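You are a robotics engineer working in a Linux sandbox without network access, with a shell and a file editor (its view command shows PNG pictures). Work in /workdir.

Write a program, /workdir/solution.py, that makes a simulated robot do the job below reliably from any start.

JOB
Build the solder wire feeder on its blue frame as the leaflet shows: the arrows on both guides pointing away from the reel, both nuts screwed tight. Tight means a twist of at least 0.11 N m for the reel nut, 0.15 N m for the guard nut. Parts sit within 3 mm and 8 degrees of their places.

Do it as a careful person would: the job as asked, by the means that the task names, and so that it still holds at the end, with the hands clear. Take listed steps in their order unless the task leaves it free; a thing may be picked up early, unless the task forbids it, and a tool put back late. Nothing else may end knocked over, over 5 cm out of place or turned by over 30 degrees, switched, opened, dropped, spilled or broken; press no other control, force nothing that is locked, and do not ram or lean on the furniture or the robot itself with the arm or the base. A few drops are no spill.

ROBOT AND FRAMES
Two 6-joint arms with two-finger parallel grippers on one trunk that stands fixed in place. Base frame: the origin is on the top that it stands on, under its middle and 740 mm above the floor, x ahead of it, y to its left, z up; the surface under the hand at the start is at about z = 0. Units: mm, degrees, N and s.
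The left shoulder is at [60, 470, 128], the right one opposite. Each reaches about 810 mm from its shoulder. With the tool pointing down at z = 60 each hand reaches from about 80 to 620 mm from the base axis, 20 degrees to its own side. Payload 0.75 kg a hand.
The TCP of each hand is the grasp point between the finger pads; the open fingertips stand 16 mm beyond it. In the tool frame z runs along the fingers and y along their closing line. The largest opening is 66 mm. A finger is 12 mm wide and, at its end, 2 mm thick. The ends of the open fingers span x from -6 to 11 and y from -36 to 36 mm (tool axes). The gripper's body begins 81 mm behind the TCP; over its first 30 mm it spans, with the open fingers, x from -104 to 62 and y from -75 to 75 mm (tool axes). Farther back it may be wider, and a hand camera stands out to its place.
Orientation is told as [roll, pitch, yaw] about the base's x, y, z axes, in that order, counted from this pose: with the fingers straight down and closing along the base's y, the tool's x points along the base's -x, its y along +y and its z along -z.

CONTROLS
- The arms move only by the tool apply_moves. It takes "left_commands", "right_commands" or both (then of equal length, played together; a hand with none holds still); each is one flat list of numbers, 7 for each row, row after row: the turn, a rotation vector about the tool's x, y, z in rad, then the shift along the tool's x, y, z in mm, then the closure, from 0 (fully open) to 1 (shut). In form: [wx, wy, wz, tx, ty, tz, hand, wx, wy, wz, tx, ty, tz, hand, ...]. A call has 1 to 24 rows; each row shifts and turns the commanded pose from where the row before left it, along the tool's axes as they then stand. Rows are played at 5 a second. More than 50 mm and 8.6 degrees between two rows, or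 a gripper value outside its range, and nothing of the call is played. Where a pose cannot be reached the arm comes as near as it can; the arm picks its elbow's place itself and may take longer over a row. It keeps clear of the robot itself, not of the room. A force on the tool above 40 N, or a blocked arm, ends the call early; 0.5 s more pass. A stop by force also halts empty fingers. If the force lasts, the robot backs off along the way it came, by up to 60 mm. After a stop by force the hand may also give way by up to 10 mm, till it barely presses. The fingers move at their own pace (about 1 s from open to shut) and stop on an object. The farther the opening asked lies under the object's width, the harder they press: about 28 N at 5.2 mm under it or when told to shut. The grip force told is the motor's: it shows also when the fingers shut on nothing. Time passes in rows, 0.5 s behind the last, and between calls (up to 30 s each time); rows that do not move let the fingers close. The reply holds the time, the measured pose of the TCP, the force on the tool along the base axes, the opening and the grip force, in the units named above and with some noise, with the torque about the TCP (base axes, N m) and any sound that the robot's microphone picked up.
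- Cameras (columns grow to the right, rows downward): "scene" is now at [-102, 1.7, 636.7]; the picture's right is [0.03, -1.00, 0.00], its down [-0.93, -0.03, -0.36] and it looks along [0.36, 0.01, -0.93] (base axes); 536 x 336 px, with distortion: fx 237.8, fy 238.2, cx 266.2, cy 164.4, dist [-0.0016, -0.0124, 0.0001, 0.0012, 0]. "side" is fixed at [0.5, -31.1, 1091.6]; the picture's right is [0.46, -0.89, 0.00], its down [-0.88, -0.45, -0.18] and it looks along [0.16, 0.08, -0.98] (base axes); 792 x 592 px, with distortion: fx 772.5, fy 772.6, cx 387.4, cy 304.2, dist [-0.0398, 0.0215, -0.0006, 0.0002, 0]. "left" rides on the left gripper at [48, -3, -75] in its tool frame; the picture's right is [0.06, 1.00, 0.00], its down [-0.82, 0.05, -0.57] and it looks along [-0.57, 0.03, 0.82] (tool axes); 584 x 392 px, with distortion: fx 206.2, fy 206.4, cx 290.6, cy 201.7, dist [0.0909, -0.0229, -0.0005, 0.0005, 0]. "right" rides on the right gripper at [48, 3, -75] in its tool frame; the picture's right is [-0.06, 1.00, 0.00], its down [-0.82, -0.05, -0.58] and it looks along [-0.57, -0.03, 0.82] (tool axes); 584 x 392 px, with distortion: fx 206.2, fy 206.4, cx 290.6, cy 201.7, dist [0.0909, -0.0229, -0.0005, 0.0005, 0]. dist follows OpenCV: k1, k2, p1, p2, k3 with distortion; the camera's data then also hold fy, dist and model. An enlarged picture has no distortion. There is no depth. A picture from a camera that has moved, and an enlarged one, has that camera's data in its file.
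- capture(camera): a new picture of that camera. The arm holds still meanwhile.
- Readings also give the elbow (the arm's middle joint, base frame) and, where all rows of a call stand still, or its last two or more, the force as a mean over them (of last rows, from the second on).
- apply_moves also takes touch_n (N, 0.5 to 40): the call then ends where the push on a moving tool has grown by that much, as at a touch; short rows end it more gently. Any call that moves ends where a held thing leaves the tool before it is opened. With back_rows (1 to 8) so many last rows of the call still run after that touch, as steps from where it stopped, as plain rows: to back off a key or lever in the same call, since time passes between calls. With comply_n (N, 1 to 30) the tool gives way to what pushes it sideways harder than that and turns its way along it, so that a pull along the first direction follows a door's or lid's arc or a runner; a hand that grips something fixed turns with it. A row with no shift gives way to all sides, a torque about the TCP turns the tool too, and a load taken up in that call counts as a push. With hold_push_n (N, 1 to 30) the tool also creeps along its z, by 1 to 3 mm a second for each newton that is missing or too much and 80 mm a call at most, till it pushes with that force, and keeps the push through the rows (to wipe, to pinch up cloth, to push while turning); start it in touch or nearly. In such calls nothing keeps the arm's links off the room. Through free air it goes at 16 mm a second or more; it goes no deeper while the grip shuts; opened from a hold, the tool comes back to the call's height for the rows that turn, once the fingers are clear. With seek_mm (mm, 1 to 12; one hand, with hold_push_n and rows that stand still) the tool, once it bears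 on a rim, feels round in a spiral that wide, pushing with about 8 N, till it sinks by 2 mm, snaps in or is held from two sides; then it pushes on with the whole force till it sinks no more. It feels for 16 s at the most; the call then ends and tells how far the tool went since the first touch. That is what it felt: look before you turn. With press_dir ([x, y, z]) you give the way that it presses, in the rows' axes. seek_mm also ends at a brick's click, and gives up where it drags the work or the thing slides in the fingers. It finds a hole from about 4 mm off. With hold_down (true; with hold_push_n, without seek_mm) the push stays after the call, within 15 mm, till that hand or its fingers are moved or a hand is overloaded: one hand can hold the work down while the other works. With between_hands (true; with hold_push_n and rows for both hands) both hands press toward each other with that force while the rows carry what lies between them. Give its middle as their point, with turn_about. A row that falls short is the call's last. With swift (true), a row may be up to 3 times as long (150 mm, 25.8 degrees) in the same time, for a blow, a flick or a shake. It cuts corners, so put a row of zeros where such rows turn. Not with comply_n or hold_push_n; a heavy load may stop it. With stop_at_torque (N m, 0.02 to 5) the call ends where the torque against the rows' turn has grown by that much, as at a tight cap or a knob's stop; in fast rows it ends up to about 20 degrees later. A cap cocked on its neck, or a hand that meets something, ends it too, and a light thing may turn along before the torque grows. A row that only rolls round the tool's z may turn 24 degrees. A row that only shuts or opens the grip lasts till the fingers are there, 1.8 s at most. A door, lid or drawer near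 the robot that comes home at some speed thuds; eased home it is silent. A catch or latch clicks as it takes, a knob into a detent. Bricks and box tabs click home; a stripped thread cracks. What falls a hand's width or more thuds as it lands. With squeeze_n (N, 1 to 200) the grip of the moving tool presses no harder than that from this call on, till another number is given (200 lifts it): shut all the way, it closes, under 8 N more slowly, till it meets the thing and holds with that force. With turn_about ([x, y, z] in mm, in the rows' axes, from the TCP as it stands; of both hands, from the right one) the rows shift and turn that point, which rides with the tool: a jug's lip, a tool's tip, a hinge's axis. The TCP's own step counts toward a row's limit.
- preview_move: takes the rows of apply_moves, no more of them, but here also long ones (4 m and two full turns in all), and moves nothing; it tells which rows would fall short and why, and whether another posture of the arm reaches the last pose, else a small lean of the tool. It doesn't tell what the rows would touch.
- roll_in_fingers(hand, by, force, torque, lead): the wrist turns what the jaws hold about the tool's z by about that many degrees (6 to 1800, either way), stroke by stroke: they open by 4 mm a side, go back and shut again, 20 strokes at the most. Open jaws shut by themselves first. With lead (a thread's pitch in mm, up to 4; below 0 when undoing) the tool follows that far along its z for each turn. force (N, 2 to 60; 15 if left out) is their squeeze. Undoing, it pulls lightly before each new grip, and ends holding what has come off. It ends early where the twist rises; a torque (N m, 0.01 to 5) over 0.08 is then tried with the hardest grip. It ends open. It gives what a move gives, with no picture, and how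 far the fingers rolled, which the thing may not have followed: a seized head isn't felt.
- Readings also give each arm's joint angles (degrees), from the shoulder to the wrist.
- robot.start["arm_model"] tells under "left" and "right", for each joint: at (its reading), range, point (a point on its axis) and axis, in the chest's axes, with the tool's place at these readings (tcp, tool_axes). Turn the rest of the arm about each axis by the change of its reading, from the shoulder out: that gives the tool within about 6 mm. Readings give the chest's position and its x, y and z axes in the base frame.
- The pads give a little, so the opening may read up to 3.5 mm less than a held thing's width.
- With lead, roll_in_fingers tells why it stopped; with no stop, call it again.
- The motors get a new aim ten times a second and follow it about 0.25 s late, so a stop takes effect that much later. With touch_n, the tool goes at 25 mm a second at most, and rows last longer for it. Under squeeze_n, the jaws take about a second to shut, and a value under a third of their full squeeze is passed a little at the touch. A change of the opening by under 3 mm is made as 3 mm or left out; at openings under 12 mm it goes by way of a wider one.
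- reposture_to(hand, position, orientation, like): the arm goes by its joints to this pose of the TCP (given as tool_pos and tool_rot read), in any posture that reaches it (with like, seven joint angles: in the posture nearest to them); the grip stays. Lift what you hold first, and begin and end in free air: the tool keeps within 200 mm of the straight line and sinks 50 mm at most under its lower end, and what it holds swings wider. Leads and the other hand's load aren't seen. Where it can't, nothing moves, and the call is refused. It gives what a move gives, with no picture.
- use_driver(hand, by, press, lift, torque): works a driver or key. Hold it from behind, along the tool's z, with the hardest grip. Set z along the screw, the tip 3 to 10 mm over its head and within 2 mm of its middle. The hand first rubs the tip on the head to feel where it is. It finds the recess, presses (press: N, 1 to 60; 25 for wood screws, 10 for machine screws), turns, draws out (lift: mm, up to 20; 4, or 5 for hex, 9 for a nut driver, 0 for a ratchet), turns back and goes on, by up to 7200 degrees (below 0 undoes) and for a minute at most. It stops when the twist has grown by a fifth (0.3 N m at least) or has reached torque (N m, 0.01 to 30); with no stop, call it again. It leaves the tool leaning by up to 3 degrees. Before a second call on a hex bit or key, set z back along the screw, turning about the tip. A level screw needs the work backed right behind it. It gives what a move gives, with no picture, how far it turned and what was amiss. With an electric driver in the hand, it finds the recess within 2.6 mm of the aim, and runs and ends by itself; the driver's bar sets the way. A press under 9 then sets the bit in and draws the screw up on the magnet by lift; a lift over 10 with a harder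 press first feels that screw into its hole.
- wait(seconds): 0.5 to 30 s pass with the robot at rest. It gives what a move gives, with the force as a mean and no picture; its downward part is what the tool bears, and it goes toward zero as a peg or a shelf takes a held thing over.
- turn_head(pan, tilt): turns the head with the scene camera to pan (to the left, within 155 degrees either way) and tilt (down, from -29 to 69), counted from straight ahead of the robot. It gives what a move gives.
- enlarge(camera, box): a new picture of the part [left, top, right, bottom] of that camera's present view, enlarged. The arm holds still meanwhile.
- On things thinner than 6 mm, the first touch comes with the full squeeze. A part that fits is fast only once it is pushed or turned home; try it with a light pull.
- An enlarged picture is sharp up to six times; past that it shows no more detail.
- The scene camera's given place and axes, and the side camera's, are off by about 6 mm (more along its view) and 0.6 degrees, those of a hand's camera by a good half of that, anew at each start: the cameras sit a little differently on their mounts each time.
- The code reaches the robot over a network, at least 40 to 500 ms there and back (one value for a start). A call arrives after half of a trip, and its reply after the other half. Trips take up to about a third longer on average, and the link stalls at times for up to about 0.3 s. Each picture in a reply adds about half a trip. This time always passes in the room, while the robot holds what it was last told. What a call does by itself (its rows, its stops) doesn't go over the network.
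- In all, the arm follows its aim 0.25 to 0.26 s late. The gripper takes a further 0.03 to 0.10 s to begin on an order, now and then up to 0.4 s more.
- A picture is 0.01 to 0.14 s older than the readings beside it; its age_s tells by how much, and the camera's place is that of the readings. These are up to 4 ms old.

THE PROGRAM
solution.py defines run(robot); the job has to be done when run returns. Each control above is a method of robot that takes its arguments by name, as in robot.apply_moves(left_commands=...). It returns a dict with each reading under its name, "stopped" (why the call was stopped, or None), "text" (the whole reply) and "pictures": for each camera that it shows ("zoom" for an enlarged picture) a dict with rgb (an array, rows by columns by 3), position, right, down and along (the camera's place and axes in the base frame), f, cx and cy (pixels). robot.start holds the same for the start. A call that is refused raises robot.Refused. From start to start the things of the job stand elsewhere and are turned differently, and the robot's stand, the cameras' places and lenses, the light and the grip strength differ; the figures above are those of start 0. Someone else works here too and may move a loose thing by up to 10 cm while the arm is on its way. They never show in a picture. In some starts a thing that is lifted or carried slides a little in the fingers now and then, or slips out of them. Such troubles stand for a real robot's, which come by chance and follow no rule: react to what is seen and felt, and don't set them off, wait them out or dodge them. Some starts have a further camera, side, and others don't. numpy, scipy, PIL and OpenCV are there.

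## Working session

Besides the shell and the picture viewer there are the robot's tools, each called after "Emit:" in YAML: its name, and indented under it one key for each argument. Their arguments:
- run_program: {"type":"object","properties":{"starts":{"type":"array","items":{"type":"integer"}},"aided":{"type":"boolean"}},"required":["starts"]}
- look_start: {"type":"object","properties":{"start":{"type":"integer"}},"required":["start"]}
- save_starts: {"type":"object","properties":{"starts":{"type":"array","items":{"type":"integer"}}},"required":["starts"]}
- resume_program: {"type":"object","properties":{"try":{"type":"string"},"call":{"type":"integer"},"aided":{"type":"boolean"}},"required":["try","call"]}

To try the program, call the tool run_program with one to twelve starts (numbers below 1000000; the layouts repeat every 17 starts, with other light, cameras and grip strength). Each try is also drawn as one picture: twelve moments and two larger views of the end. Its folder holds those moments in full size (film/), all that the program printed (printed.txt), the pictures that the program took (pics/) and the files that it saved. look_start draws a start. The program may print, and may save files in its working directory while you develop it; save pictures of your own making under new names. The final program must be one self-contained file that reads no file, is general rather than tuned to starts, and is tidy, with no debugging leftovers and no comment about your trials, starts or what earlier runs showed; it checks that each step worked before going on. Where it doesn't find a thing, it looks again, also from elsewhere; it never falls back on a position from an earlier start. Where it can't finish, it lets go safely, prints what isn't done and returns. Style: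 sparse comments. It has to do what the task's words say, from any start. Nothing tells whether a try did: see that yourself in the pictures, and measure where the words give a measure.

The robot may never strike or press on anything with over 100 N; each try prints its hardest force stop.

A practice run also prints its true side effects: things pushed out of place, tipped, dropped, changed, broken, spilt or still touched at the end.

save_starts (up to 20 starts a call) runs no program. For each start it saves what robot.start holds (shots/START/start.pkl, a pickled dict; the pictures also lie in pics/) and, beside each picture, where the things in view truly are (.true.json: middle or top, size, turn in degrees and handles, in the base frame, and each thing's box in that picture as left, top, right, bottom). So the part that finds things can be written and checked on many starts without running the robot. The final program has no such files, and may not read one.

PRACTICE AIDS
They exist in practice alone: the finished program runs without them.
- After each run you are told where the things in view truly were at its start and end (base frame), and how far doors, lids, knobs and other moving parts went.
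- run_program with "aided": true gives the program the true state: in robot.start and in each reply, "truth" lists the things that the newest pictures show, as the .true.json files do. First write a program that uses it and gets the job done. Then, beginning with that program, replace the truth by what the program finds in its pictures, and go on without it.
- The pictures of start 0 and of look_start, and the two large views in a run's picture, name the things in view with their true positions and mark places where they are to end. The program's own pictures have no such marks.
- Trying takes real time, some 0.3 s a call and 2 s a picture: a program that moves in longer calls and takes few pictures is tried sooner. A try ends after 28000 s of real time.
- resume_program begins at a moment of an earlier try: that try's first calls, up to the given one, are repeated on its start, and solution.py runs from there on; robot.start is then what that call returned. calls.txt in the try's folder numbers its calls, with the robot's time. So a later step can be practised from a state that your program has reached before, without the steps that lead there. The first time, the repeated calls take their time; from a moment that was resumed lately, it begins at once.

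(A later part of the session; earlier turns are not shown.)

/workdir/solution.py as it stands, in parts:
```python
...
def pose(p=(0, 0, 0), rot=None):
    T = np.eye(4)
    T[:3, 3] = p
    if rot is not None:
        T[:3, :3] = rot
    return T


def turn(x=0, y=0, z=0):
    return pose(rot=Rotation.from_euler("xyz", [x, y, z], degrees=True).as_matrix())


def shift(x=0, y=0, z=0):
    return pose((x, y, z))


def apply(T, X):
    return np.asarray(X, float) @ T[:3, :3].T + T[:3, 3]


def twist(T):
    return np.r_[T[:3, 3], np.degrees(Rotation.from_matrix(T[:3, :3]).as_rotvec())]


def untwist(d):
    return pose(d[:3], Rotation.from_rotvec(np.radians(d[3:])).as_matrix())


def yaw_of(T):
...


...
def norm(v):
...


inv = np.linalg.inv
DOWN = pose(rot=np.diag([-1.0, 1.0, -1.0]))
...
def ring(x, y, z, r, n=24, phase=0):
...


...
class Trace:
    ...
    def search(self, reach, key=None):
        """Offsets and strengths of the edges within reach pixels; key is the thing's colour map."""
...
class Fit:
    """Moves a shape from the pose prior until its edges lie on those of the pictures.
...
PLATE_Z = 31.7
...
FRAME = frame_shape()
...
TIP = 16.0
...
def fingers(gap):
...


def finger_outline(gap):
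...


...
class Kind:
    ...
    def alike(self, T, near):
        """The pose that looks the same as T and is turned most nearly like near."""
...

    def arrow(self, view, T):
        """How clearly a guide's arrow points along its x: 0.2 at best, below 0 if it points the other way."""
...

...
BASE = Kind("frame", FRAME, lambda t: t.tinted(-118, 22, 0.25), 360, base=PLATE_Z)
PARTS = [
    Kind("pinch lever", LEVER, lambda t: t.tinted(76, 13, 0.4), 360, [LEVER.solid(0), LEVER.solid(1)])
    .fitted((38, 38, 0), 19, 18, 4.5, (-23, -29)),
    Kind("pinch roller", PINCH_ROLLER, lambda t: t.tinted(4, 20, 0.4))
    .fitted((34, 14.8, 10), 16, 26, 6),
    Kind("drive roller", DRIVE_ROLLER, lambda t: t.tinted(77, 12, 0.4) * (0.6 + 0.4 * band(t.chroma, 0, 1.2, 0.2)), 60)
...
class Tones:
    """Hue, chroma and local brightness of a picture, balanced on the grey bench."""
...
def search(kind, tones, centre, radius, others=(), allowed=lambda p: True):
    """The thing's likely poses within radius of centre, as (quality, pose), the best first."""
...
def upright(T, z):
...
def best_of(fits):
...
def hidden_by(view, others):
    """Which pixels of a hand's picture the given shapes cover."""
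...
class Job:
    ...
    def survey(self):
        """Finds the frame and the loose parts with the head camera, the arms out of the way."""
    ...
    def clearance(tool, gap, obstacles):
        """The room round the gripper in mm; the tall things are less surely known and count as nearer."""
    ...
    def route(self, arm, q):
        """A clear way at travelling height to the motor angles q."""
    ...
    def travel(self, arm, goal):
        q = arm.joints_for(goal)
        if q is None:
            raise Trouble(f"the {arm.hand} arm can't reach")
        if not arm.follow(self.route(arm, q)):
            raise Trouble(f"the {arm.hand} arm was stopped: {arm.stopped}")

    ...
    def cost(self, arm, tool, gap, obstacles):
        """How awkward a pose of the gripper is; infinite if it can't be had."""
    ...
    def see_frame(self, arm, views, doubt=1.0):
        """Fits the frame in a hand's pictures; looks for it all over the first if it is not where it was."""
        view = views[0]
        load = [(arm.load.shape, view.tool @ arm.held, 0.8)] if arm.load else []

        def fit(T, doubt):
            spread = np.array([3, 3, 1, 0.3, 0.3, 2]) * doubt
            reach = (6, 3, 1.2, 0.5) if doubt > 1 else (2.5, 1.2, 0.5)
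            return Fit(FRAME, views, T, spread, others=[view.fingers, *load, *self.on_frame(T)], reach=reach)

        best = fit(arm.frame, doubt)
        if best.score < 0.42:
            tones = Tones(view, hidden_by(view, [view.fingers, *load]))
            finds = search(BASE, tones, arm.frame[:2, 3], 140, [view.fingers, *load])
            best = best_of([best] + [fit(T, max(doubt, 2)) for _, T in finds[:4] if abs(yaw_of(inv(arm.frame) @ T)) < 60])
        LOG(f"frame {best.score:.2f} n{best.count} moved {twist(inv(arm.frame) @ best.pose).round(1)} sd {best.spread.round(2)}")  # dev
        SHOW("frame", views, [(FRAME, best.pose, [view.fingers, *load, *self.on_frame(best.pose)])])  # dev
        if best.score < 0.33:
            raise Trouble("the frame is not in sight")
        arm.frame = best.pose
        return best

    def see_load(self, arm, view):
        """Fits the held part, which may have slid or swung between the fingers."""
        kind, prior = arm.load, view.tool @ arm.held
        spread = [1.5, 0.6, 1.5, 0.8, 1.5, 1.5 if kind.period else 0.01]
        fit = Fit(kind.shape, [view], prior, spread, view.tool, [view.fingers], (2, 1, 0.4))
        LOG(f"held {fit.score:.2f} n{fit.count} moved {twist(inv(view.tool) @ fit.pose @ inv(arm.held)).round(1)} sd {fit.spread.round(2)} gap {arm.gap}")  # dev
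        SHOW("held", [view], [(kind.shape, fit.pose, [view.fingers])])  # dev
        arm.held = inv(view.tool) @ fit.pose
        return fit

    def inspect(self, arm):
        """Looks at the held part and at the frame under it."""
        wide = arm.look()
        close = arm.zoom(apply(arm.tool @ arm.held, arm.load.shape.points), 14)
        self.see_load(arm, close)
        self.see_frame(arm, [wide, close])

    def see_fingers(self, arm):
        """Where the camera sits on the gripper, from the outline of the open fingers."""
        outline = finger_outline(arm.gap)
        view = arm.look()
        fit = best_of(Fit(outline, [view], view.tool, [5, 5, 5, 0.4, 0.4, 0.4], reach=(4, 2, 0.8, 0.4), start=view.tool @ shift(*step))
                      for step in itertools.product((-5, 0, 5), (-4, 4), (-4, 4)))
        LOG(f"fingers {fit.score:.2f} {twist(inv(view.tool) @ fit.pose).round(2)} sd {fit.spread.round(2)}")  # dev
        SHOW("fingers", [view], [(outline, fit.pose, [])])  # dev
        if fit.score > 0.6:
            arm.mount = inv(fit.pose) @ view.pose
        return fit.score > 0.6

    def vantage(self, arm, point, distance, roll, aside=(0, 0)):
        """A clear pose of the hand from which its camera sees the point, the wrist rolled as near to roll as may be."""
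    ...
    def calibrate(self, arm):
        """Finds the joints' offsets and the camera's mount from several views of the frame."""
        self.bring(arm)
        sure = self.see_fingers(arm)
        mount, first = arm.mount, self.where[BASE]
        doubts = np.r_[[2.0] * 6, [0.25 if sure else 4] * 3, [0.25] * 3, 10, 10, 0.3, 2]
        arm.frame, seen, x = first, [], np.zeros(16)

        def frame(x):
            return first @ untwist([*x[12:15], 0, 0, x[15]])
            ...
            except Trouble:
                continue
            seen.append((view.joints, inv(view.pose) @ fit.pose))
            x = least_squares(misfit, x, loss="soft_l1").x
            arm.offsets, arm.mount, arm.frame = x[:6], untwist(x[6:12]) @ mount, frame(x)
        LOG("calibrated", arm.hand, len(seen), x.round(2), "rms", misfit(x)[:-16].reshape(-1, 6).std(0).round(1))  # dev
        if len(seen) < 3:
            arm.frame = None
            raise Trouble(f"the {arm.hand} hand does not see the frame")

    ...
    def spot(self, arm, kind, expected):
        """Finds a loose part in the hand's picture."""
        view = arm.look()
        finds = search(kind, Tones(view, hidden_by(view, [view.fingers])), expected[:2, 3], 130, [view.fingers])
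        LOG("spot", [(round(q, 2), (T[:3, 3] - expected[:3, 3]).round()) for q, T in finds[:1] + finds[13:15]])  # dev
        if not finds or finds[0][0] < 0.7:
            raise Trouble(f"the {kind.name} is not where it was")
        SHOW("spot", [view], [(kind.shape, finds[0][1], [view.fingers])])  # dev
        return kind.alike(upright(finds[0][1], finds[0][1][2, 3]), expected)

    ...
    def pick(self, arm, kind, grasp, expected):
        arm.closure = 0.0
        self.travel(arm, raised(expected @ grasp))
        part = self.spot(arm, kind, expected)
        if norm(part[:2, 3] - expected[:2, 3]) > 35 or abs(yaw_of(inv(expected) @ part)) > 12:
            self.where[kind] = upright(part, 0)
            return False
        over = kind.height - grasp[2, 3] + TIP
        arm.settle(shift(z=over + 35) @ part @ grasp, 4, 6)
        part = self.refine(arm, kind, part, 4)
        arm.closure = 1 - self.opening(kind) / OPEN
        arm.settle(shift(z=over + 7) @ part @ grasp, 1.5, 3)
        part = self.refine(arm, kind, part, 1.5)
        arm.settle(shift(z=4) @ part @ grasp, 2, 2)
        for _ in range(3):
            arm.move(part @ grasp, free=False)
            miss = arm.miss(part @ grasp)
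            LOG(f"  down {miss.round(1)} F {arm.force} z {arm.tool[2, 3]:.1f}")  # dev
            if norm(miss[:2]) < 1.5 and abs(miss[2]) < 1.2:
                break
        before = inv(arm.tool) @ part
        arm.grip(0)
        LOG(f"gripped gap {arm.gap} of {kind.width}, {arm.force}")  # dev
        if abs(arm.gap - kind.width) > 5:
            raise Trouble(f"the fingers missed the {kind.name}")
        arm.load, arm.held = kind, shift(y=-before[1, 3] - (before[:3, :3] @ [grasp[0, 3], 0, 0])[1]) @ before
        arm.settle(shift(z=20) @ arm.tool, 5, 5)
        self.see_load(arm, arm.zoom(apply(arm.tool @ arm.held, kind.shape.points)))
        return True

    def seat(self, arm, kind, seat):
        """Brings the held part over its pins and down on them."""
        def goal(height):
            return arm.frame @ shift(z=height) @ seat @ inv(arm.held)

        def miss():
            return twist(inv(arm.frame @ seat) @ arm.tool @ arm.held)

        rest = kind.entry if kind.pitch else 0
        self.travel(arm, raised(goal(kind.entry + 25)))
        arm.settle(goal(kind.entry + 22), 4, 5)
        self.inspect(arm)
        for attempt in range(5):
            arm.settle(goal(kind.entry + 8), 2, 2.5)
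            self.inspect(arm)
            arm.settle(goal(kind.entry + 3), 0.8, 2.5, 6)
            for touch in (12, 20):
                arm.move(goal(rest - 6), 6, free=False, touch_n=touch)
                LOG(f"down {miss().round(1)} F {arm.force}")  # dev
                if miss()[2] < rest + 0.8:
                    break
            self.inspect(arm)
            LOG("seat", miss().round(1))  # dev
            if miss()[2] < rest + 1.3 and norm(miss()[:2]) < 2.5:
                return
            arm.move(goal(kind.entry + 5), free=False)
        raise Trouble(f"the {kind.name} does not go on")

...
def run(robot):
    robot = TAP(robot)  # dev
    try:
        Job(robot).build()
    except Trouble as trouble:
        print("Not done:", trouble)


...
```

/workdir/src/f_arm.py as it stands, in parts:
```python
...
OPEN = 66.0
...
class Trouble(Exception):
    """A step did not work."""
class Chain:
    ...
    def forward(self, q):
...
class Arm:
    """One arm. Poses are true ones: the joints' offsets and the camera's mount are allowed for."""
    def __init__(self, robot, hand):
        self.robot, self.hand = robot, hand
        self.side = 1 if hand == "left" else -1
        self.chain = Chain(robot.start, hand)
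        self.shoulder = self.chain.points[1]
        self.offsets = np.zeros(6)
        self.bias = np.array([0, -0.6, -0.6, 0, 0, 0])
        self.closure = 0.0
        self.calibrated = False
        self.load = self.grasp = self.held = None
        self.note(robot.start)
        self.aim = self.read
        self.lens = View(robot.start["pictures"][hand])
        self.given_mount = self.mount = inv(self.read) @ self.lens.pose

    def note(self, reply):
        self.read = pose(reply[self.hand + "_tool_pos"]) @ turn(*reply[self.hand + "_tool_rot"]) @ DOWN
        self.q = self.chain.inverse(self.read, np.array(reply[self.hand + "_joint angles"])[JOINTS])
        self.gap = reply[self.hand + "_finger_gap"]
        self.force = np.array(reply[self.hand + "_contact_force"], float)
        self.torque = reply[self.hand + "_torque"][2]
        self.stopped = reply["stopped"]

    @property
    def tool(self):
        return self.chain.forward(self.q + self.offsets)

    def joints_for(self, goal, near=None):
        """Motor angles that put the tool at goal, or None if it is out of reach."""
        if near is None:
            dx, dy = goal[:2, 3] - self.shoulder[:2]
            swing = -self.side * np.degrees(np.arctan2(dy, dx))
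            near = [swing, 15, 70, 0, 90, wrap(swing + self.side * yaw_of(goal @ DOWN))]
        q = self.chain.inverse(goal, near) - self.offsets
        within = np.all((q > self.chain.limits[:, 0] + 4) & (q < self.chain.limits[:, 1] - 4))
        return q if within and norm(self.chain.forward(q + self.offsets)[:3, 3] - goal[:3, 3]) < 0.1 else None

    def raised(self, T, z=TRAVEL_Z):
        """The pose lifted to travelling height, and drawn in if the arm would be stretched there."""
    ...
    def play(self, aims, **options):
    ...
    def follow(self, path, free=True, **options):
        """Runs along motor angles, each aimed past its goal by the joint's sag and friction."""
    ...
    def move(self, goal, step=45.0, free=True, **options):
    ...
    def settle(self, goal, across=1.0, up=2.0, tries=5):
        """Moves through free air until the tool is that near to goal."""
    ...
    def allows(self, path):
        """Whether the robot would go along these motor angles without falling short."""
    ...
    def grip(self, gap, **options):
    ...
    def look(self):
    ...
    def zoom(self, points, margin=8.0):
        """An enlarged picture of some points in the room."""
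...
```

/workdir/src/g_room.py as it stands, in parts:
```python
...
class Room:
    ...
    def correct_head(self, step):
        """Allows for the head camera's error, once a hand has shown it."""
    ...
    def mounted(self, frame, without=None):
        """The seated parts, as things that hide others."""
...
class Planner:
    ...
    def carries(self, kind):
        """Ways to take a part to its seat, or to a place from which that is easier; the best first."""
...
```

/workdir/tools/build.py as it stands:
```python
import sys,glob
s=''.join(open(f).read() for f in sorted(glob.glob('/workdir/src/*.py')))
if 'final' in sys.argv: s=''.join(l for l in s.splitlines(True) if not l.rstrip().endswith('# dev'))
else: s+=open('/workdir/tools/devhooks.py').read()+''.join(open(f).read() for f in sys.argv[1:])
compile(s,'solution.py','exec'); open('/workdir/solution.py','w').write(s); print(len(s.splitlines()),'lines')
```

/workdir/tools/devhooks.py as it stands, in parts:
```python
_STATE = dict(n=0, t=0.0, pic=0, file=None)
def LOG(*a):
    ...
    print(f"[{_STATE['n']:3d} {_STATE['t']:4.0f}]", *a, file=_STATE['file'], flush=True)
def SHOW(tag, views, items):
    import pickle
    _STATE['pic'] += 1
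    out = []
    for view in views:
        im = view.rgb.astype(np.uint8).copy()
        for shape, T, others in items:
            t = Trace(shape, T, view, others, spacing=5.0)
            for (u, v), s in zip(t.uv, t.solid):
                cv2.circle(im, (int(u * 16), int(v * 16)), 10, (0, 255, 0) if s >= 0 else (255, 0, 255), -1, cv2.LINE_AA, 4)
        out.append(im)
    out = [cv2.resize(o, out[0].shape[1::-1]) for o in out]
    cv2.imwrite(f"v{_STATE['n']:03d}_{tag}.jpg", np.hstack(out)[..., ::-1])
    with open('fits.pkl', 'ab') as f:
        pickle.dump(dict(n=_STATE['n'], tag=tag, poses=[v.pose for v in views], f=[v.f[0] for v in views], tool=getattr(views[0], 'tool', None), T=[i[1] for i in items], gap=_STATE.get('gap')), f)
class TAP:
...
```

```bash
cd /workdir && cat > src/h_job.py <<'E'


# ---------------------------------------------------------------- what the hands see

class Sight:
    """Fits things in the hands' pictures. frame is the frame's pose as last seen, tilt and all."""

    def __init__(self, room):
        self.room, self.frame = room, None

    def see_frame(self, arm, views, fresh=False, doubt=1.0):
        """Fits the frame; looks for it all over the first picture if it is not where it was."""
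        view = views[0]
        hand = [view.fingers] + ([(arm.load.shape, view.tool @ arm.held, 0.8)] if arm.load else [])
        prior = self.room.frame if fresh else self.frame
        spread = np.array([6, 6, 2.5, 0.6, 0.6, 3] if fresh else [3, 3, 1, 0.3, 0.3, 2]) * doubt

        def fit(T):
            for reach in ((4 * doubt, 2), (2, 1, 0.5)):
                result = Fit(FRAME, views, T, spread, others=hand + self.room.mounted(T), reach=reach)
                T = result.pose
            return result

        def best(fits):
            return max(fits, key=lambda f: f.score + f.weakest)

        found = fit(prior)
        if found.weakest < (0.48 if fresh else 0.38):
            found = best([found] + [fit(prior @ shift(*step)) for step in [*ring(0, 0, 0, 4.5, 6), *ring(0, 0, 0, 9, 8)]])
        if found.weakest < 0.33:
            finds = search(BASE, Tones(view, hidden_by(view, hand)), prior[:2, 3], 140, hand)
            found = best([found] + [fit(T) for _, T in finds[:6] if abs(yaw_of(inv(prior) @ T)) < 60])
        LOG(f"frame {found.score:.2f}/{found.weakest:.2f} moved {twist(inv(prior) @ found.pose).round(1)} sd {found.spread.round(2)}")  # dev
        SHOW("frame", views, [(FRAME, found.pose, hand + self.room.mounted(found.pose))], arm)  # dev
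        if found.score < 0.33 or found.weakest < 0.25:
            raise Trouble("the frame is not in sight")
        self.frame, self.room.frame = found.pose, upright(found.pose, PLATE_Z)
        return found

    def see_load(self, arm, view):
        """Fits the held part, which may have slid or swung between the fingers."""
        kind, prior = arm.load, view.tool @ arm.held
        pivot = view.tool @ shift(2, 0, TIP - 3)

        def fit(T, slack):
            spread = [1.5 * slack, 0.6, 1.5 * slack, 0.8, 1.5 * slack, 1.5 if kind.period else 0.01]
            return Fit(kind.shape, [view], T, spread, pivot, [view.fingers], (2, 1, 0.4))

        found = fit(prior, 1)
        if found.score < max(0.9 * arm.sureness, 0.5):
            slips = [pivot @ shift(x, 0, z) @ turn(y=swing) @ inv(pivot) @ prior
                     for x in (-5, 0, 5) for z in (-3, 1, 5, 9) for swing in (-30, -15, 0, 15, 30)]
            other = fit(best_of(fit(T, 3) for T in slips).pose, 2)
            found = other if other.score > found.score + 0.03 else found
        LOG(f"held {found.score:.2f} moved {twist(inv(pivot) @ found.pose @ inv(prior) @ pivot).round(1)} sd {found.spread.round(2)} gap {arm.gap}")  # dev
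        SHOW("held", [view], [(kind.shape, found.pose, [view.fingers])], arm, kind)  # dev
        if found.score < 0.33:
            raise Trouble(f"the {kind.name} has turned in the fingers")
        arm.held, arm.sureness = inv(view.tool) @ found.pose, found.score

    def inspect(self, arm, frame=True, fresh=False):
        """Looks at the held part and at the frame under it."""
        close = arm.zoom(apply(arm.tool @ arm.held, arm.load.shape.points), 14)
        self.see_load(arm, close)
        if frame:
            self.see_frame(arm, [arm.look(), close], fresh)

    def see_fingers(self, arm):
        """Finds where the camera sits on the gripper, from the outline of the open fingers."""
        outline, view = finger_outline(arm.gap), arm.look()
        fit = best_of(Fit(outline, [view], view.tool, [5, 5, 5, 0.4, 0.4, 0.4], reach=(4, 2, 0.8, 0.4), start=view.tool @ shift(*step))
                      for step in itertools.product((-5, 0, 5), (-4, 4), (-5, 0, 5)))
        LOG(f"fingers {fit.score:.2f} {twist(inv(view.tool) @ fit.pose).round(2)} sd {fit.spread.round(2)}")  # dev
        if fit.score > 0.6:
            arm.mount = inv(fit.pose) @ view.pose
        return fit.score > 0.6

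    def spot(self, arm, kind, expected):
        """Finds a loose part in the hand's picture, and notes where its neighbours stand."""
        view = arm.look()
        tones = Tones(view, hidden_by(view, [view.fingers]))
        finds = search(kind, tones, expected[:2, 3], 130, [view.fingers])
        LOG("spot", [(round(q, 2), (T[:3, 3] - expected[:3, 3]).round()) for q, T in finds[:1]])  # dev
        if not finds or finds[0][0] < 0.75:
            SHOW("nospot", [view], [], arm)  # dev
            raise Trouble(f"the {kind.name} is not where it was")
        SHOW("spot", [view], [(kind.shape, finds[0][1], [view.fingers])], arm, kind)  # dev
        return kind.alike(upright(finds[0][1], finds[0][1][2, 3]), expected)

    def refine(self, arm, kind, part, doubt, others=()):
        view = arm.zoom(apply(part, kind.shape.points), 8 + 2 * doubt)
        starts = [part] + [part @ shift(*step) for step in ring(0, 0, 0, doubt, 6)]
        starts += [part @ turn(z=yaw) for yaw in (-20, 20) if kind.period == 60]
        fit = best_of(Fit(kind.shape, [view], part, kind.spread(doubt, 0.6 * doubt, 0.3, 5 * doubt), others=[view.fingers, *others],
                          reach=(2.5, 1.2, 0.5), start=T) for T in starts)
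        LOG(f"refine {fit.score:.2f} moved {twist(inv(part) @ fit.pose).round(1)} z {fit.pose[2, 3]:.1f} sd {fit.spread.round(2)} arrow {kind.arrow(view, fit.pose):.2f}")  # dev
        SHOW("refine", [view], [(kind.shape, fit.pose, [view.fingers, *others])], arm, kind)  # dev
        if fit.score < 0.35 or kind.arrow(view, fit.pose) < 0:
            raise Trouble(f"the {kind.name} is not where it was")
        return fit.pose

    def check(self, arm, kind):
        """The pose of a part that has been let go at its seat, relative to that seat."""
        close = arm.zoom(apply(self.frame @ kind.seat, kind.shape.points), 14)
        self.room.seated.append(kind)
        try:
            self.see_frame(arm, [arm.look(), close])
        finally:
            self.room.seated.remove(kind)
        seat = self.frame @ kind.seat
        others = [close.fingers, *self.room.mounted(self.frame)]
        fits = [Fit(kind.shape, [close], seat @ shift(z=z), kind.spread(0.5, 2, 2, 3), others=others, reach=(2, 1, 0.5))
                for z in np.arange(0, kind.entry + 2, 3)]
        fit = max(fits, key=lambda f: f.score + 0.05 * (f is fits[0]))
        miss = inv(seat) @ fit.pose
        LOG(f"check {kind.name} {fit.score:.2f} {twist(miss).round(1)} sd {fit.spread.round(2)} arrow {kind.arrow(close, fit.pose):.2f}")  # dev
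        SHOW("check", [close], [(kind.shape, fit.pose, others)], arm, kind)  # dev
        if fit.score < 0.35 or kind.arrow(close, fit.pose) < 0:
            raise Trouble(f"the {kind.name} is not on its seat")
        return miss


# ---------------------------------------------------------------- the job

class Job:
    def __init__(self, robot):
        self.robot = robot
        self.arms = [Arm(robot, "left"), Arm(robot, "right")]
        self.room = Room(robot, self.arms)
        self.planner = Planner(self.room)
        self.sight = Sight(self.room)

    def travel(self, arm, goal):
        q = arm.joints_for(goal)
        if q is None:
            raise Trouble(f"the {arm.hand} arm can't reach")
        if not arm.follow(self.planner.route(arm, q)):
            raise Trouble(f"the {arm.hand} arm was stopped: {arm.stopped}")

    def park(self, but=None):
        for arm in self.arms:
            home = shift(arm.shoulder[0] + 170, arm.shoulder[1], 310) @ DOWN
            if arm is not but and norm(arm.miss(home)[:3]) > 40:
                self.travel(arm, home)

    def calibrate(self, arm):
        """Finds the joints' offsets and the camera's mount from several views of the frame."""
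        self.park(but=arm)
        sure = self.sight.see_fingers(arm)
        mount, first = arm.mount, self.room.frame
        known = any(other.calibrated for other in self.arms)
        doubts = np.r_[[2.0] * 6, [0.25 if sure else 4] * 3, [0.25] * 3, [2, 2, 0.3, 0.5] if known else [10, 10, 0.3, 2]]
        seen, x = [], np.zeros(16)

        def frame(x):
            return first @ untwist([*x[12:15], 0, 0, x[15]])

        def misfit(x):
            poses = [inv(frame(x)) @ arm.chain.forward(q + x[:6]) @ untwist(x[6:12]) @ mount @ T for q, T in seen]
            return np.concatenate([twist(T) / [0.4, 0.4, 0.6, 0.2, 0.2, 0.15] for T in poses] + [x / doubts])

        for distance, roll, aside in ((190, 0, (0, 0)), (130, 0, (30, 45)), (130, -45, (-45, 30)), (130, -110, (-20, -45)),
                                      (130, 0, (45, -35)), (125, 90, (0, 0))):
            self.travel(arm, self.planner.vantage(arm, self.room.frame[:3, 3], distance, roll, aside))
            arm.play([arm.aim])
            view = arm.look()
            try:
                fit = self.sight.see_frame(arm, [view], True, 1.3 if seen else 3)
            except Trouble:
                continue
            seen.append((view.joints, inv(view.pose) @ fit.pose))
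            x = least_squares(misfit, x, loss="soft_l1").x
            arm.offsets, arm.mount = x[:6], untwist(x[6:12]) @ mount
            self.room.frame = upright(frame(x), PLATE_Z)
        LOG("calibrated", arm.hand, len(seen), x.round(2), "rms", misfit(x)[:-16].reshape(-1, 6).std(0).round(1))  # dev
        if len(seen) < 3:
            raise Trouble(f"the {arm.hand} hand does not see the frame")
        if not known:
            self.room.correct_head(shift(*(self.room.frame - first)[:2, 3]))
        arm.calibrated = True

    def allowed(self, arm, tool):
        """Whether the robot itself lets the hand go there, and a little farther."""
        self.park(but=arm)
        out = tool[:2, 3] - arm.shoulder[:2]
        above = arm.joints_for(arm.raised(tool))
        down = arm.joints_for(shift(*-4 * out / norm(out), -3) @ tool, above + arm.offsets)
        return down is not None and arm.allows(self.planner.route(arm, above) + [down])

    def choose(self, kind):
        verdicts = {}
        for carry in self.planner.carries(kind):
            for T in (carry.pick @ carry.grasp.tool, carry.put @ carry.grasp.tool):
                key = (carry.arm.hand, T.round(1).tobytes())
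                if key not in verdicts:
                    verdicts[key] = self.allowed(carry.arm, T)
                if not verdicts[key]:
                    break
            else:
                LOG(f"plan {carry.arm.hand} g{[g is carry.grasp for g in kind.all_grasps].index(True)} cost {carry.cost:.1f} q6 {[round(carry.arm.joints_for(T @ carry.grasp.tool)[5]) for T in (carry.pick, carry.put)]}", '' if carry.final else f"to {carry.put[:2, 3].round()}")  # dev
                self.park(but=carry.arm)
                return carry
            if len(verdicts) > 60:
                break
        raise Trouble(f"no hand gets at the {kind.name}")

    def opening(self, kind, grasp, tool):
        """An opening that leaves as much room inside the fingers as outside them."""
        room = clearance(tool, grasp.width + 6, self.room.obstacles(kind))
        return min(grasp.width + 6 + np.clip(room - 3, 0, 10), OPEN)

    def grasp(self, arm, kind, grasp, part, across=1.5):
        """Brings the open fingers round a part and shuts them."""
        tool = part @ grasp.tool
        arm.settle(shift(z=4) @ tool, 2, 2.5)
        for _ in range(4):
            arm.move(tool, free=False)
            miss = arm.miss(tool)
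            LOG(f"  down {miss.round(1)} F {arm.force} z {arm.tool[2, 3]:.1f}")  # dev
            if norm(miss[:2]) < across and abs(miss[2]) < 1.5:
                break
        if arm.force[2] > 12:
            arm.move(shift(z=1.5) @ arm.tool, free=False)
        held = inv(arm.tool) @ part
        arm.grip(0)
        LOG(f"gripped gap {arm.gap} of {grasp.width}, {arm.force}")  # dev
        if not -4 < arm.gap - grasp.width < 2:
            raise Trouble(f"the fingers missed the {kind.name}")
        arm.load, arm.grasp, arm.sureness = kind, grasp, 0.0
        arm.held = shift(y=-apply(held, grasp.tool[:3, 3])[1]) @ held

    def pick(self, kind, carry):
        """Takes a part off the bench; False if it has been moved, so that another plan is needed."""
        arm, grasp = carry.arm, carry.grasp
        arm.closure = 0.0
        self.travel(arm, arm.raised(carry.pick @ grasp.tool))
        part = self.sight.spot(arm, kind, carry.pick)
        self.room.loose[kind] = upright(part, 0)
        obstacles = self.room.obstacles(kind)
        before, now = (self.planner.cost(arm, upright(T, 0) @ grasp.tool, grasp.width, obstacles) for T in (carry.pick, part))
        if norm(part[:2, 3] - carry.pick[:2, 3]) > 35 or now > before + 6:
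            return False
        over = kind.height - grasp.tool[2, 3] + TIP
        arm.settle(arm.raised(shift(z=over + 35) @ part @ grasp.tool, 0), 4, 6)
        part = self.sight.refine(arm, kind, part, 4)
        arm.closure = 1 - self.opening(kind, grasp, part @ grasp.tool) / OPEN
        arm.settle(shift(z=over + 7) @ part @ grasp.tool, 1.5, 3)
        part = self.sight.refine(arm, kind, part, 1.5)
        self.grasp(arm, kind, grasp, part, 1.0 if kind.torque else 1.5)
        arm.settle(shift(z=20) @ arm.tool, 5, 5)
        self.sight.inspect(arm, frame=False)
        return True

    def release(self, arm):
        kind, grasp, arm.load = arm.load, arm.grasp, None
        arm.grip(self.opening(kind, grasp, arm.tool))
        arm.move(arm.raised(shift(z=kind.height - grasp.tool[2, 3] + TIP + 14) @ arm.tool, 0), 15, free=False)

    def put_down(self, arm, place):
        kind = arm.load
        self.travel(arm, arm.raised(place @ inv(arm.held)))
        arm.settle(shift(z=30) @ place @ inv(arm.held), 5, 6)
        self.sight.inspect(arm, frame=False)
        arm.settle(shift(z=8) @ place @ inv(arm.held), 3, 3)
        arm.move(shift(z=-9) @ place @ inv(arm.held), 3, free=False, touch_n=8)
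        LOG("put down", twist(inv(place) @ arm.tool @ arm.held).round(1), arm.force)  # dev
        self.room.loose[kind] = upright(arm.tool @ arm.held, 0)
        self.release(arm)

    def seat(self, arm, seat):
        """Brings the held part over its pins and down on them."""
        kind, sight = arm.load, self.sight

        def goal(height):
            return sight.frame @ shift(z=height) @ seat @ inv(arm.held)

        def miss():
            return twist(inv(sight.frame @ seat) @ arm.tool @ arm.held)

        sight.frame = self.room.frame
        self.travel(arm, arm.raised(goal(kind.entry + 22)))
        arm.settle(arm.raised(goal(kind.entry + 22), 0), 4, 5)
        sight.inspect(arm, fresh=True)
        for _ in range(6):
            arm.settle(goal(kind.entry + 8), 2, 2.5)
            sight.inspect(arm)
            arm.settle(goal(kind.entry + 3), 0.7, 2.5, 7)
            arm.move(goal(kind.entry - 8), 2.5, free=False, touch_n=10)
            LOG(f"in {miss().round(1)} F {arm.force}")  # dev
            sight.inspect(arm, frame=False)
            if miss()[2] < kind.entry - 2.5 and norm(miss()[:2]) < 2.5:
                for touch in (12, 18, 24):
                    start = miss()[2]
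                    arm.move(goal(-6), 5, free=False, touch_n=touch)
                    LOG(f"down {miss().round(1)} F {arm.force}")  # dev
                    if miss()[2] < 1 or (kind.torque and start - miss()[2] < 1):
                        break
                sight.inspect(arm)
                LOG("seat", miss().round(1))  # dev
                if miss()[2] < (kind.entry - 2.5 if kind.torque else 4) and norm(miss()[:2]) < 2.5:
                    return
            arm.move(goal(kind.entry + 5), 10, free=False)
        raise Trouble(f"the {kind.name} does not go on")

    def sweep(self, arm, kind):
        """The clear range of the wrist's roll round the present one, growing as a nut is tightened."""
        obstacles = self.room.obstacles(kind)
        ends = []
        for way in (-10, 10):
            rolls = np.arange(arm.rolled, 16 * way, way)
            joints = [np.r_[arm.q[:5], -arm.side * roll] for roll in rolls]
            clear = [clearance(arm.chain.forward(q + arm.offsets), arm.gap + 12, obstacles) > 2 for q in joints[1:]]
            count = (clear + [False]).index(False)
            while count and not arm.allows(joints[1:count + 1]):
                count = max(count - 2, 0)
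            ends.append(arm.rolled + count * way)
        LOG("sweep", np.round(ends), round(arm.rolled))  # dev
        return ends

    def tighten(self, arm, kind, end, friction):
        """Turns on in small steps while the wrist's torque is read; gives the highest twist that was held."""
        wanted, peak, strained = kind.torque + 0.075, 0.0, 0.0
        twist_now = 0.0
        while arm.rolled < end - 3 and strained < 30:
            step = min(np.clip(80 * (wanted - twist_now), 3, 15), end - arm.rolled)
            arm.roll(step, 3)
            readings = [arm.torque]
            while len(readings) < 4 and np.mean(readings) - friction > 0.7 * wanted:
                arm.roll(0)
                readings.append(arm.torque)
            twist_now = np.mean(readings) - friction
            peak = max(peak, twist_now)
            strained += step * (peak > 0.7 * wanted)
            LOG(f"  tighten {arm.rolled:.0f} {np.round(readings, 2)} gap {arm.gap}")  # dev
            if twist_now >= wanted or arm.gap < arm.grasp.width - 2.5:
                break
        LOG(f"tight {peak:.3f} friction {friction:.3f} strained {strained:.0f}")  # dev
        return peak

    def screw(self, arm, kind):
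        """Runs a nut down its stud in strokes of the wrist, and tightens it."""
        grasp = arm.grasp
        start, end = self.sweep(arm, kind)
        free, snug, turned, tries = [], False, 0.0, 0
        while turned < 5000 and tries < 4:
            first = arm.rolled
            if snug:
                tries += 1
                tight = self.tighten(arm, kind, end, np.clip(np.median(free or [0.06]), 0.04, 0.1)) > kind.torque + 0.035
            else:
                snug, tight = not arm.roll(end - first, stop_at_torque=0.1), False
                free += [arm.torque] * (not snug)
                LOG(f"stroke {first:.0f} {arm.rolled:.0f} Tz {arm.torque} F {arm.force} gap {arm.gap}")  # dev
            turned += max(arm.rolled - first, 30)
            nut = arm.tool @ arm.held
            arm.load = None
            arm.grip(grasp.width + 12)
            if tight:
                arm.load = kind
                return
            arm.roll(start - arm.rolled)
            nut = self.sight.refine(arm, kind, kind.alike(nut, arm.tool @ DOWN), 1.5)
            LOG("nut", twist(inv(self.sight.frame @ kind.seat) @ nut).round(1))  # dev
            self.regrip(arm, kind, grasp, nut)
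        raise Trouble(f"the {kind.name} does not get tight")

    def regrip(self, arm, kind, grasp, nut):
        tool = nut @ grasp.tool
        for _ in range(4):
            miss = arm.miss(tool)
            if norm(miss[:2]) < 1.2 and abs(miss[2]) < 2:
                break
            arm.move(tool, free=False)
        arm.grip(0)
        LOG(f"regripped {_} {arm.miss(tool).round(1)} gap {arm.gap}")  # dev
        if not -4 < arm.gap - grasp.width < 2:
            raise Trouble(f"the fingers missed the {kind.name}")
        arm.load, arm.held = kind, inv(arm.tool) @ nut

    def fit_part(self, kind):
        for _ in range(8):
            carry = self.choose(kind)
            if not self.pick(kind, carry):
                continue
            if not carry.final:
                self.put_down(carry.arm, carry.put)
                continue
            self.seat(carry.arm, inv(self.room.frame) @ carry.put)
            if kind.torque:
                self.screw(carry.arm, kind)
            self.release(carry.arm)
            miss = self.sight.check(carry.arm, kind)
            if miss[2, 3] > 3:
                raise Trouble(f"the {kind.name} is not down on its seat")
            del self.room.loose[kind]
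            self.room.seated.append(kind)
            return
        raise Trouble(f"the {kind.name} could not be taken")

    def build(self):
        for arm in self.arms:
            position = [float(x) for x in arm.read[:3, 3] + [-20, 30 * arm.side, 25]]
            arm.note(self.robot.reposture_to(hand=arm.hand, position=position, orientation=[0, 0, 0]))
            arm.aim = shift(*position) @ DOWN
        self.park()
        self.room.survey()
        for arm in sorted(self.arms, key=lambda arm: norm(arm.shoulder - self.room.frame[:3, 3])):
            self.calibrate(arm)
        for kind in PARTS:
            LOG("=====", kind.name)  # dev
            self.fit_part(kind)
        self.park()


def run(robot):
    robot = TAP(robot)  # dev
    try:
        Job(robot).build()
    except Trouble as trouble:
        print("Not done:", trouble)
E
python3 - <<'E'
p='/workdir/src/f_arm.py'; s=open(p).read()
s=s.replace("        self.load = self.grasp = self.held = None\n","        self.load = self.grasp = self.held = None\n        self.sureness = 0.0\n")
s=s.replace('''    def joints_for(self''','''    @property
    def rolled(self):
        return -self.side * self.q[5]

    def joints_for(self''')
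open(p,'w').write(s)
p='/workdir/tools/devhooks.py'; s=open(p).read()
s=s.replace("def SHOW(tag, views, items):","def SHOW(tag, views, items, arm=None, kind=None):").replace("gap=_STATE.get('gap'))","gap=arm and arm.gap, hand=arm and arm.hand, kind=kind and kind.name)")
open(p,'w').write(s)
E
python3 tools/build.py && python3 -m pyflakes solution.py 2>/dev/null | head
```

```text
1515 lines
```

Emit:
run_program:
  starts: [14,2,5]

```text
start 14: the program ran to its end; ended at 82 s after 61 calls; force stops 0; side effects: none; picture: runs/015_start14/film.png
truly, at the start (base frame, mm): feeder frame middle [181.0, -33.0, 46.0], turned -171.0 degrees; cork brake disc middle [312.0, 277.0, 6.0], turned 151.0 degrees; wire reel middle [376.0, 65.0, 18.0], turned 56.0 degrees; pinch lever middle [59.0, 274.0, 13.0], turned -82.0 degrees; drive roller middle [246.0, -166.0, 8.0], turned -87.0 degrees; pinch roller middle [266.0, -282.0, 8.0], turned -89.0 degrees; inlet guide middle [296.0, 171.0, 14.0], turned -145.0 degrees; outlet guide middle [216.0, -242.0, 14.0], turned 113.0 degrees; roller guard middle [79.0, -310.0, 7.0], turned -137.0 degrees; reel nut middle [378.0, 200.0, 10.0], turned 169.0 degrees; guard nut middle [278.0, -382.0, 10.0], turned 109.0 degrees; corner bracket middle [567.0, 458.0, 22.0], turned -89.0 degrees; corner bracket middle [567.0, 510.0, 22.0], turned -93.0 degrees; corner bracket middle [568.0, 404.0, 22.0], turned -92.0 degrees; spare bracket bin middle [590.0, 460.0, 35.0], turned -88.0 degrees; corner bracket middle [610.0, 462.0, 22.0], turned -85.0 degrees
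truly, at the end (base frame, mm): feeder frame middle [181.0, -33.0, 46.0], turned -171.0 degrees; cork brake disc middle [312.0, 277.0, 6.0], turned 151.0 degrees; wire reel middle [376.0, 65.0, 18.0], turned 56.0 degrees; pinch lever middle [110.0, 254.0, 13.0], turned -85.0 degrees; drive roller middle [246.0, -166.0, 8.0], turned -87.0 degrees; pinch roller middle [266.0, -282.0, 8.0], turned -89.0 degrees; inlet guide middle [296.0, 171.0, 14.0], turned -145.0 degrees; outlet guide middle [216.0, -242.0, 14.0], turned 113.0 degrees; roller guard middle [79.0, -310.0, 7.0], turned -137.0 degrees; reel nut middle [378.0, 200.0, 10.0], turned 169.0 degrees; guard nut middle [278.0, -382.0, 10.0], turned 109.0 degrees
Not done: the pinch lever is not where it was

start 2: the program ran to its end; ended at 138 s after 120 calls; force stops 0; side effects: none; picture: runs/015_start2/film.png
truly, at the start (base frame, mm): feeder frame middle [246.0, 39.0, 46.0], turned 3.0 degrees; cork brake disc middle [211.0, 292.0, 6.0], turned -97.0 degrees; wire reel middle [162.0, 162.0, 18.0], turned -127.0 degrees; pinch lever middle [202.0, 444.0, 13.0], turned 118.0 degrees; drive roller middle [219.0, -186.0, 8.0], turned -143.0 degrees; pinch roller middle [125.0, -58.0, 8.0], turned 104.0 degrees; inlet guide middle [69.0, -257.0, 14.0], turned -42.0 degrees; outlet guide middle [296.0, 276.0, 14.0], turned -27.0 degrees; roller guard middle [325.0, -99.0, 7.0], turned -66.0 degrees; reel nut middle [358.0, 252.0, 10.0], turned 75.0 degrees; guard nut middle [40.0, -196.0, 10.0], turned 24.0 degrees; corner bracket middle [518.0, 504.0, 22.0], turned -92.0 degrees; corner bracket middle [517.0, 558.0, 22.0], turned -89.0 degrees; spare bracket bin middle [540.0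, 560.0, 35.0], turned -88.0 degrees; corner bracket middle [563.0, 510.0, 22.0], turned -85.0 degrees; terminal block middle [569.0, -298.0, 13.0], turned -95.0 degrees
truly, at the end (base frame, mm): feeder frame middle [246.0, 39.0, 46.0], turned 3.0 degrees; cork brake disc middle [211.0, 292.0, 6.0], turned -97.0 degrees; wire reel middle [162.0, 162.0, 18.0], turned -127.0 degrees; pinch lever middle [282.0, 71.0, 45.0], turned 3.0 degrees; drive roller middle [219.0, -186.0, 8.0], turned -143.0 degrees; pinch roller middle [95.0, -11.0, 8.0], turned 107.0 degrees; inlet guide middle [69.0, -257.0, 14.0], turned -42.0 degrees; outlet guide middle [296.0, 276.0, 14.0], turned -27.0 degrees; roller guard middle [325.0, -99.0, 7.0], turned -66.0 degrees; reel nut middle [358.0, 252.0, 10.0], turned 75.0 degrees; guard nut middle [40.0, -196.0, 10.0], turned 24.0 degrees; leaflet middle [505.0, 64.0, 133.0], turned -89.0 degrees
Not done: the pinch roller is not where it was

start 5: the program ran to its end; ended at 479 s after 448 calls; force stops 0; side effects: wf guard is still touched; picture: runs/015_start5/film.png
truly, at the start (base frame, mm): feeder frame middle [181.0, 89.0, 46.0], turned 57.0 degrees; cork brake disc middle [365.0, 52.0, 6.0], turned -67.0 degrees; wire reel middle [326.0, 262.0, 18.0], turned 31.0 degrees; pinch lever middle [128.0, 334.0, 13.0], turned 172.0 degrees; drive roller middle [285.0, -227.0, 8.0], turned 145.0 degrees; pinch roller middle [313.0, -76.0, 8.0], turned -6.0 degrees; inlet guide middle [325.0, 160.0, 14.0], turned -65.0 degrees; outlet guide middle [422.0, -241.0, 14.0], turned 12.0 degrees; roller guard middle [181.0, -194.0, 7.0], turned 118.0 degrees; reel nut middle [307.0, 409.0, 10.0], turned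 88.0 degrees; guard nut middle [397.0, -103.0, 10.0], turned 36.0 degrees; leaflet middle [563.0, 29.0, 133.0], turned -93.0 degrees; terminal block middle [619.0, -298.0, 13.0], turned -95.0 degrees
truly, at the end (base frame, mm): feeder frame middle [273.0, 64.0, 46.0], turned -147.0 degrees; cork brake disc middle [382.0, 102.0, 6.0], turned -65.0 degrees; wire reel middle [326.0, 262.0, 18.0], turned 31.0 degrees; pinch lever middle [258.0, 18.0, 45.0], turned -147.0 degrees; drive roller middle [238.0, 55.0, 50.0], turned -30.0 degrees; pinch roller middle [252.0, 32.0, 50.0], turned 143.0 degrees; inlet guide middle [278.0, 65.0, 46.0], turned -148.0 degrees; outlet guide middle [207.0, 20.0, 46.0], turned -147.0 degrees; roller guard middle [236.0, 55.0, 69.0], turned -145.0 degrees; reel nut middle [307.0, 409.0, 10.0], turned 88.0 degrees; guard nut middle [220.0, 84.0, 91.0], turned 40.0 degrees; leaflet middle [563.0, 29.0, 133.0], turned -93.0 degrees
Not done: the guard nut is not where it was
```

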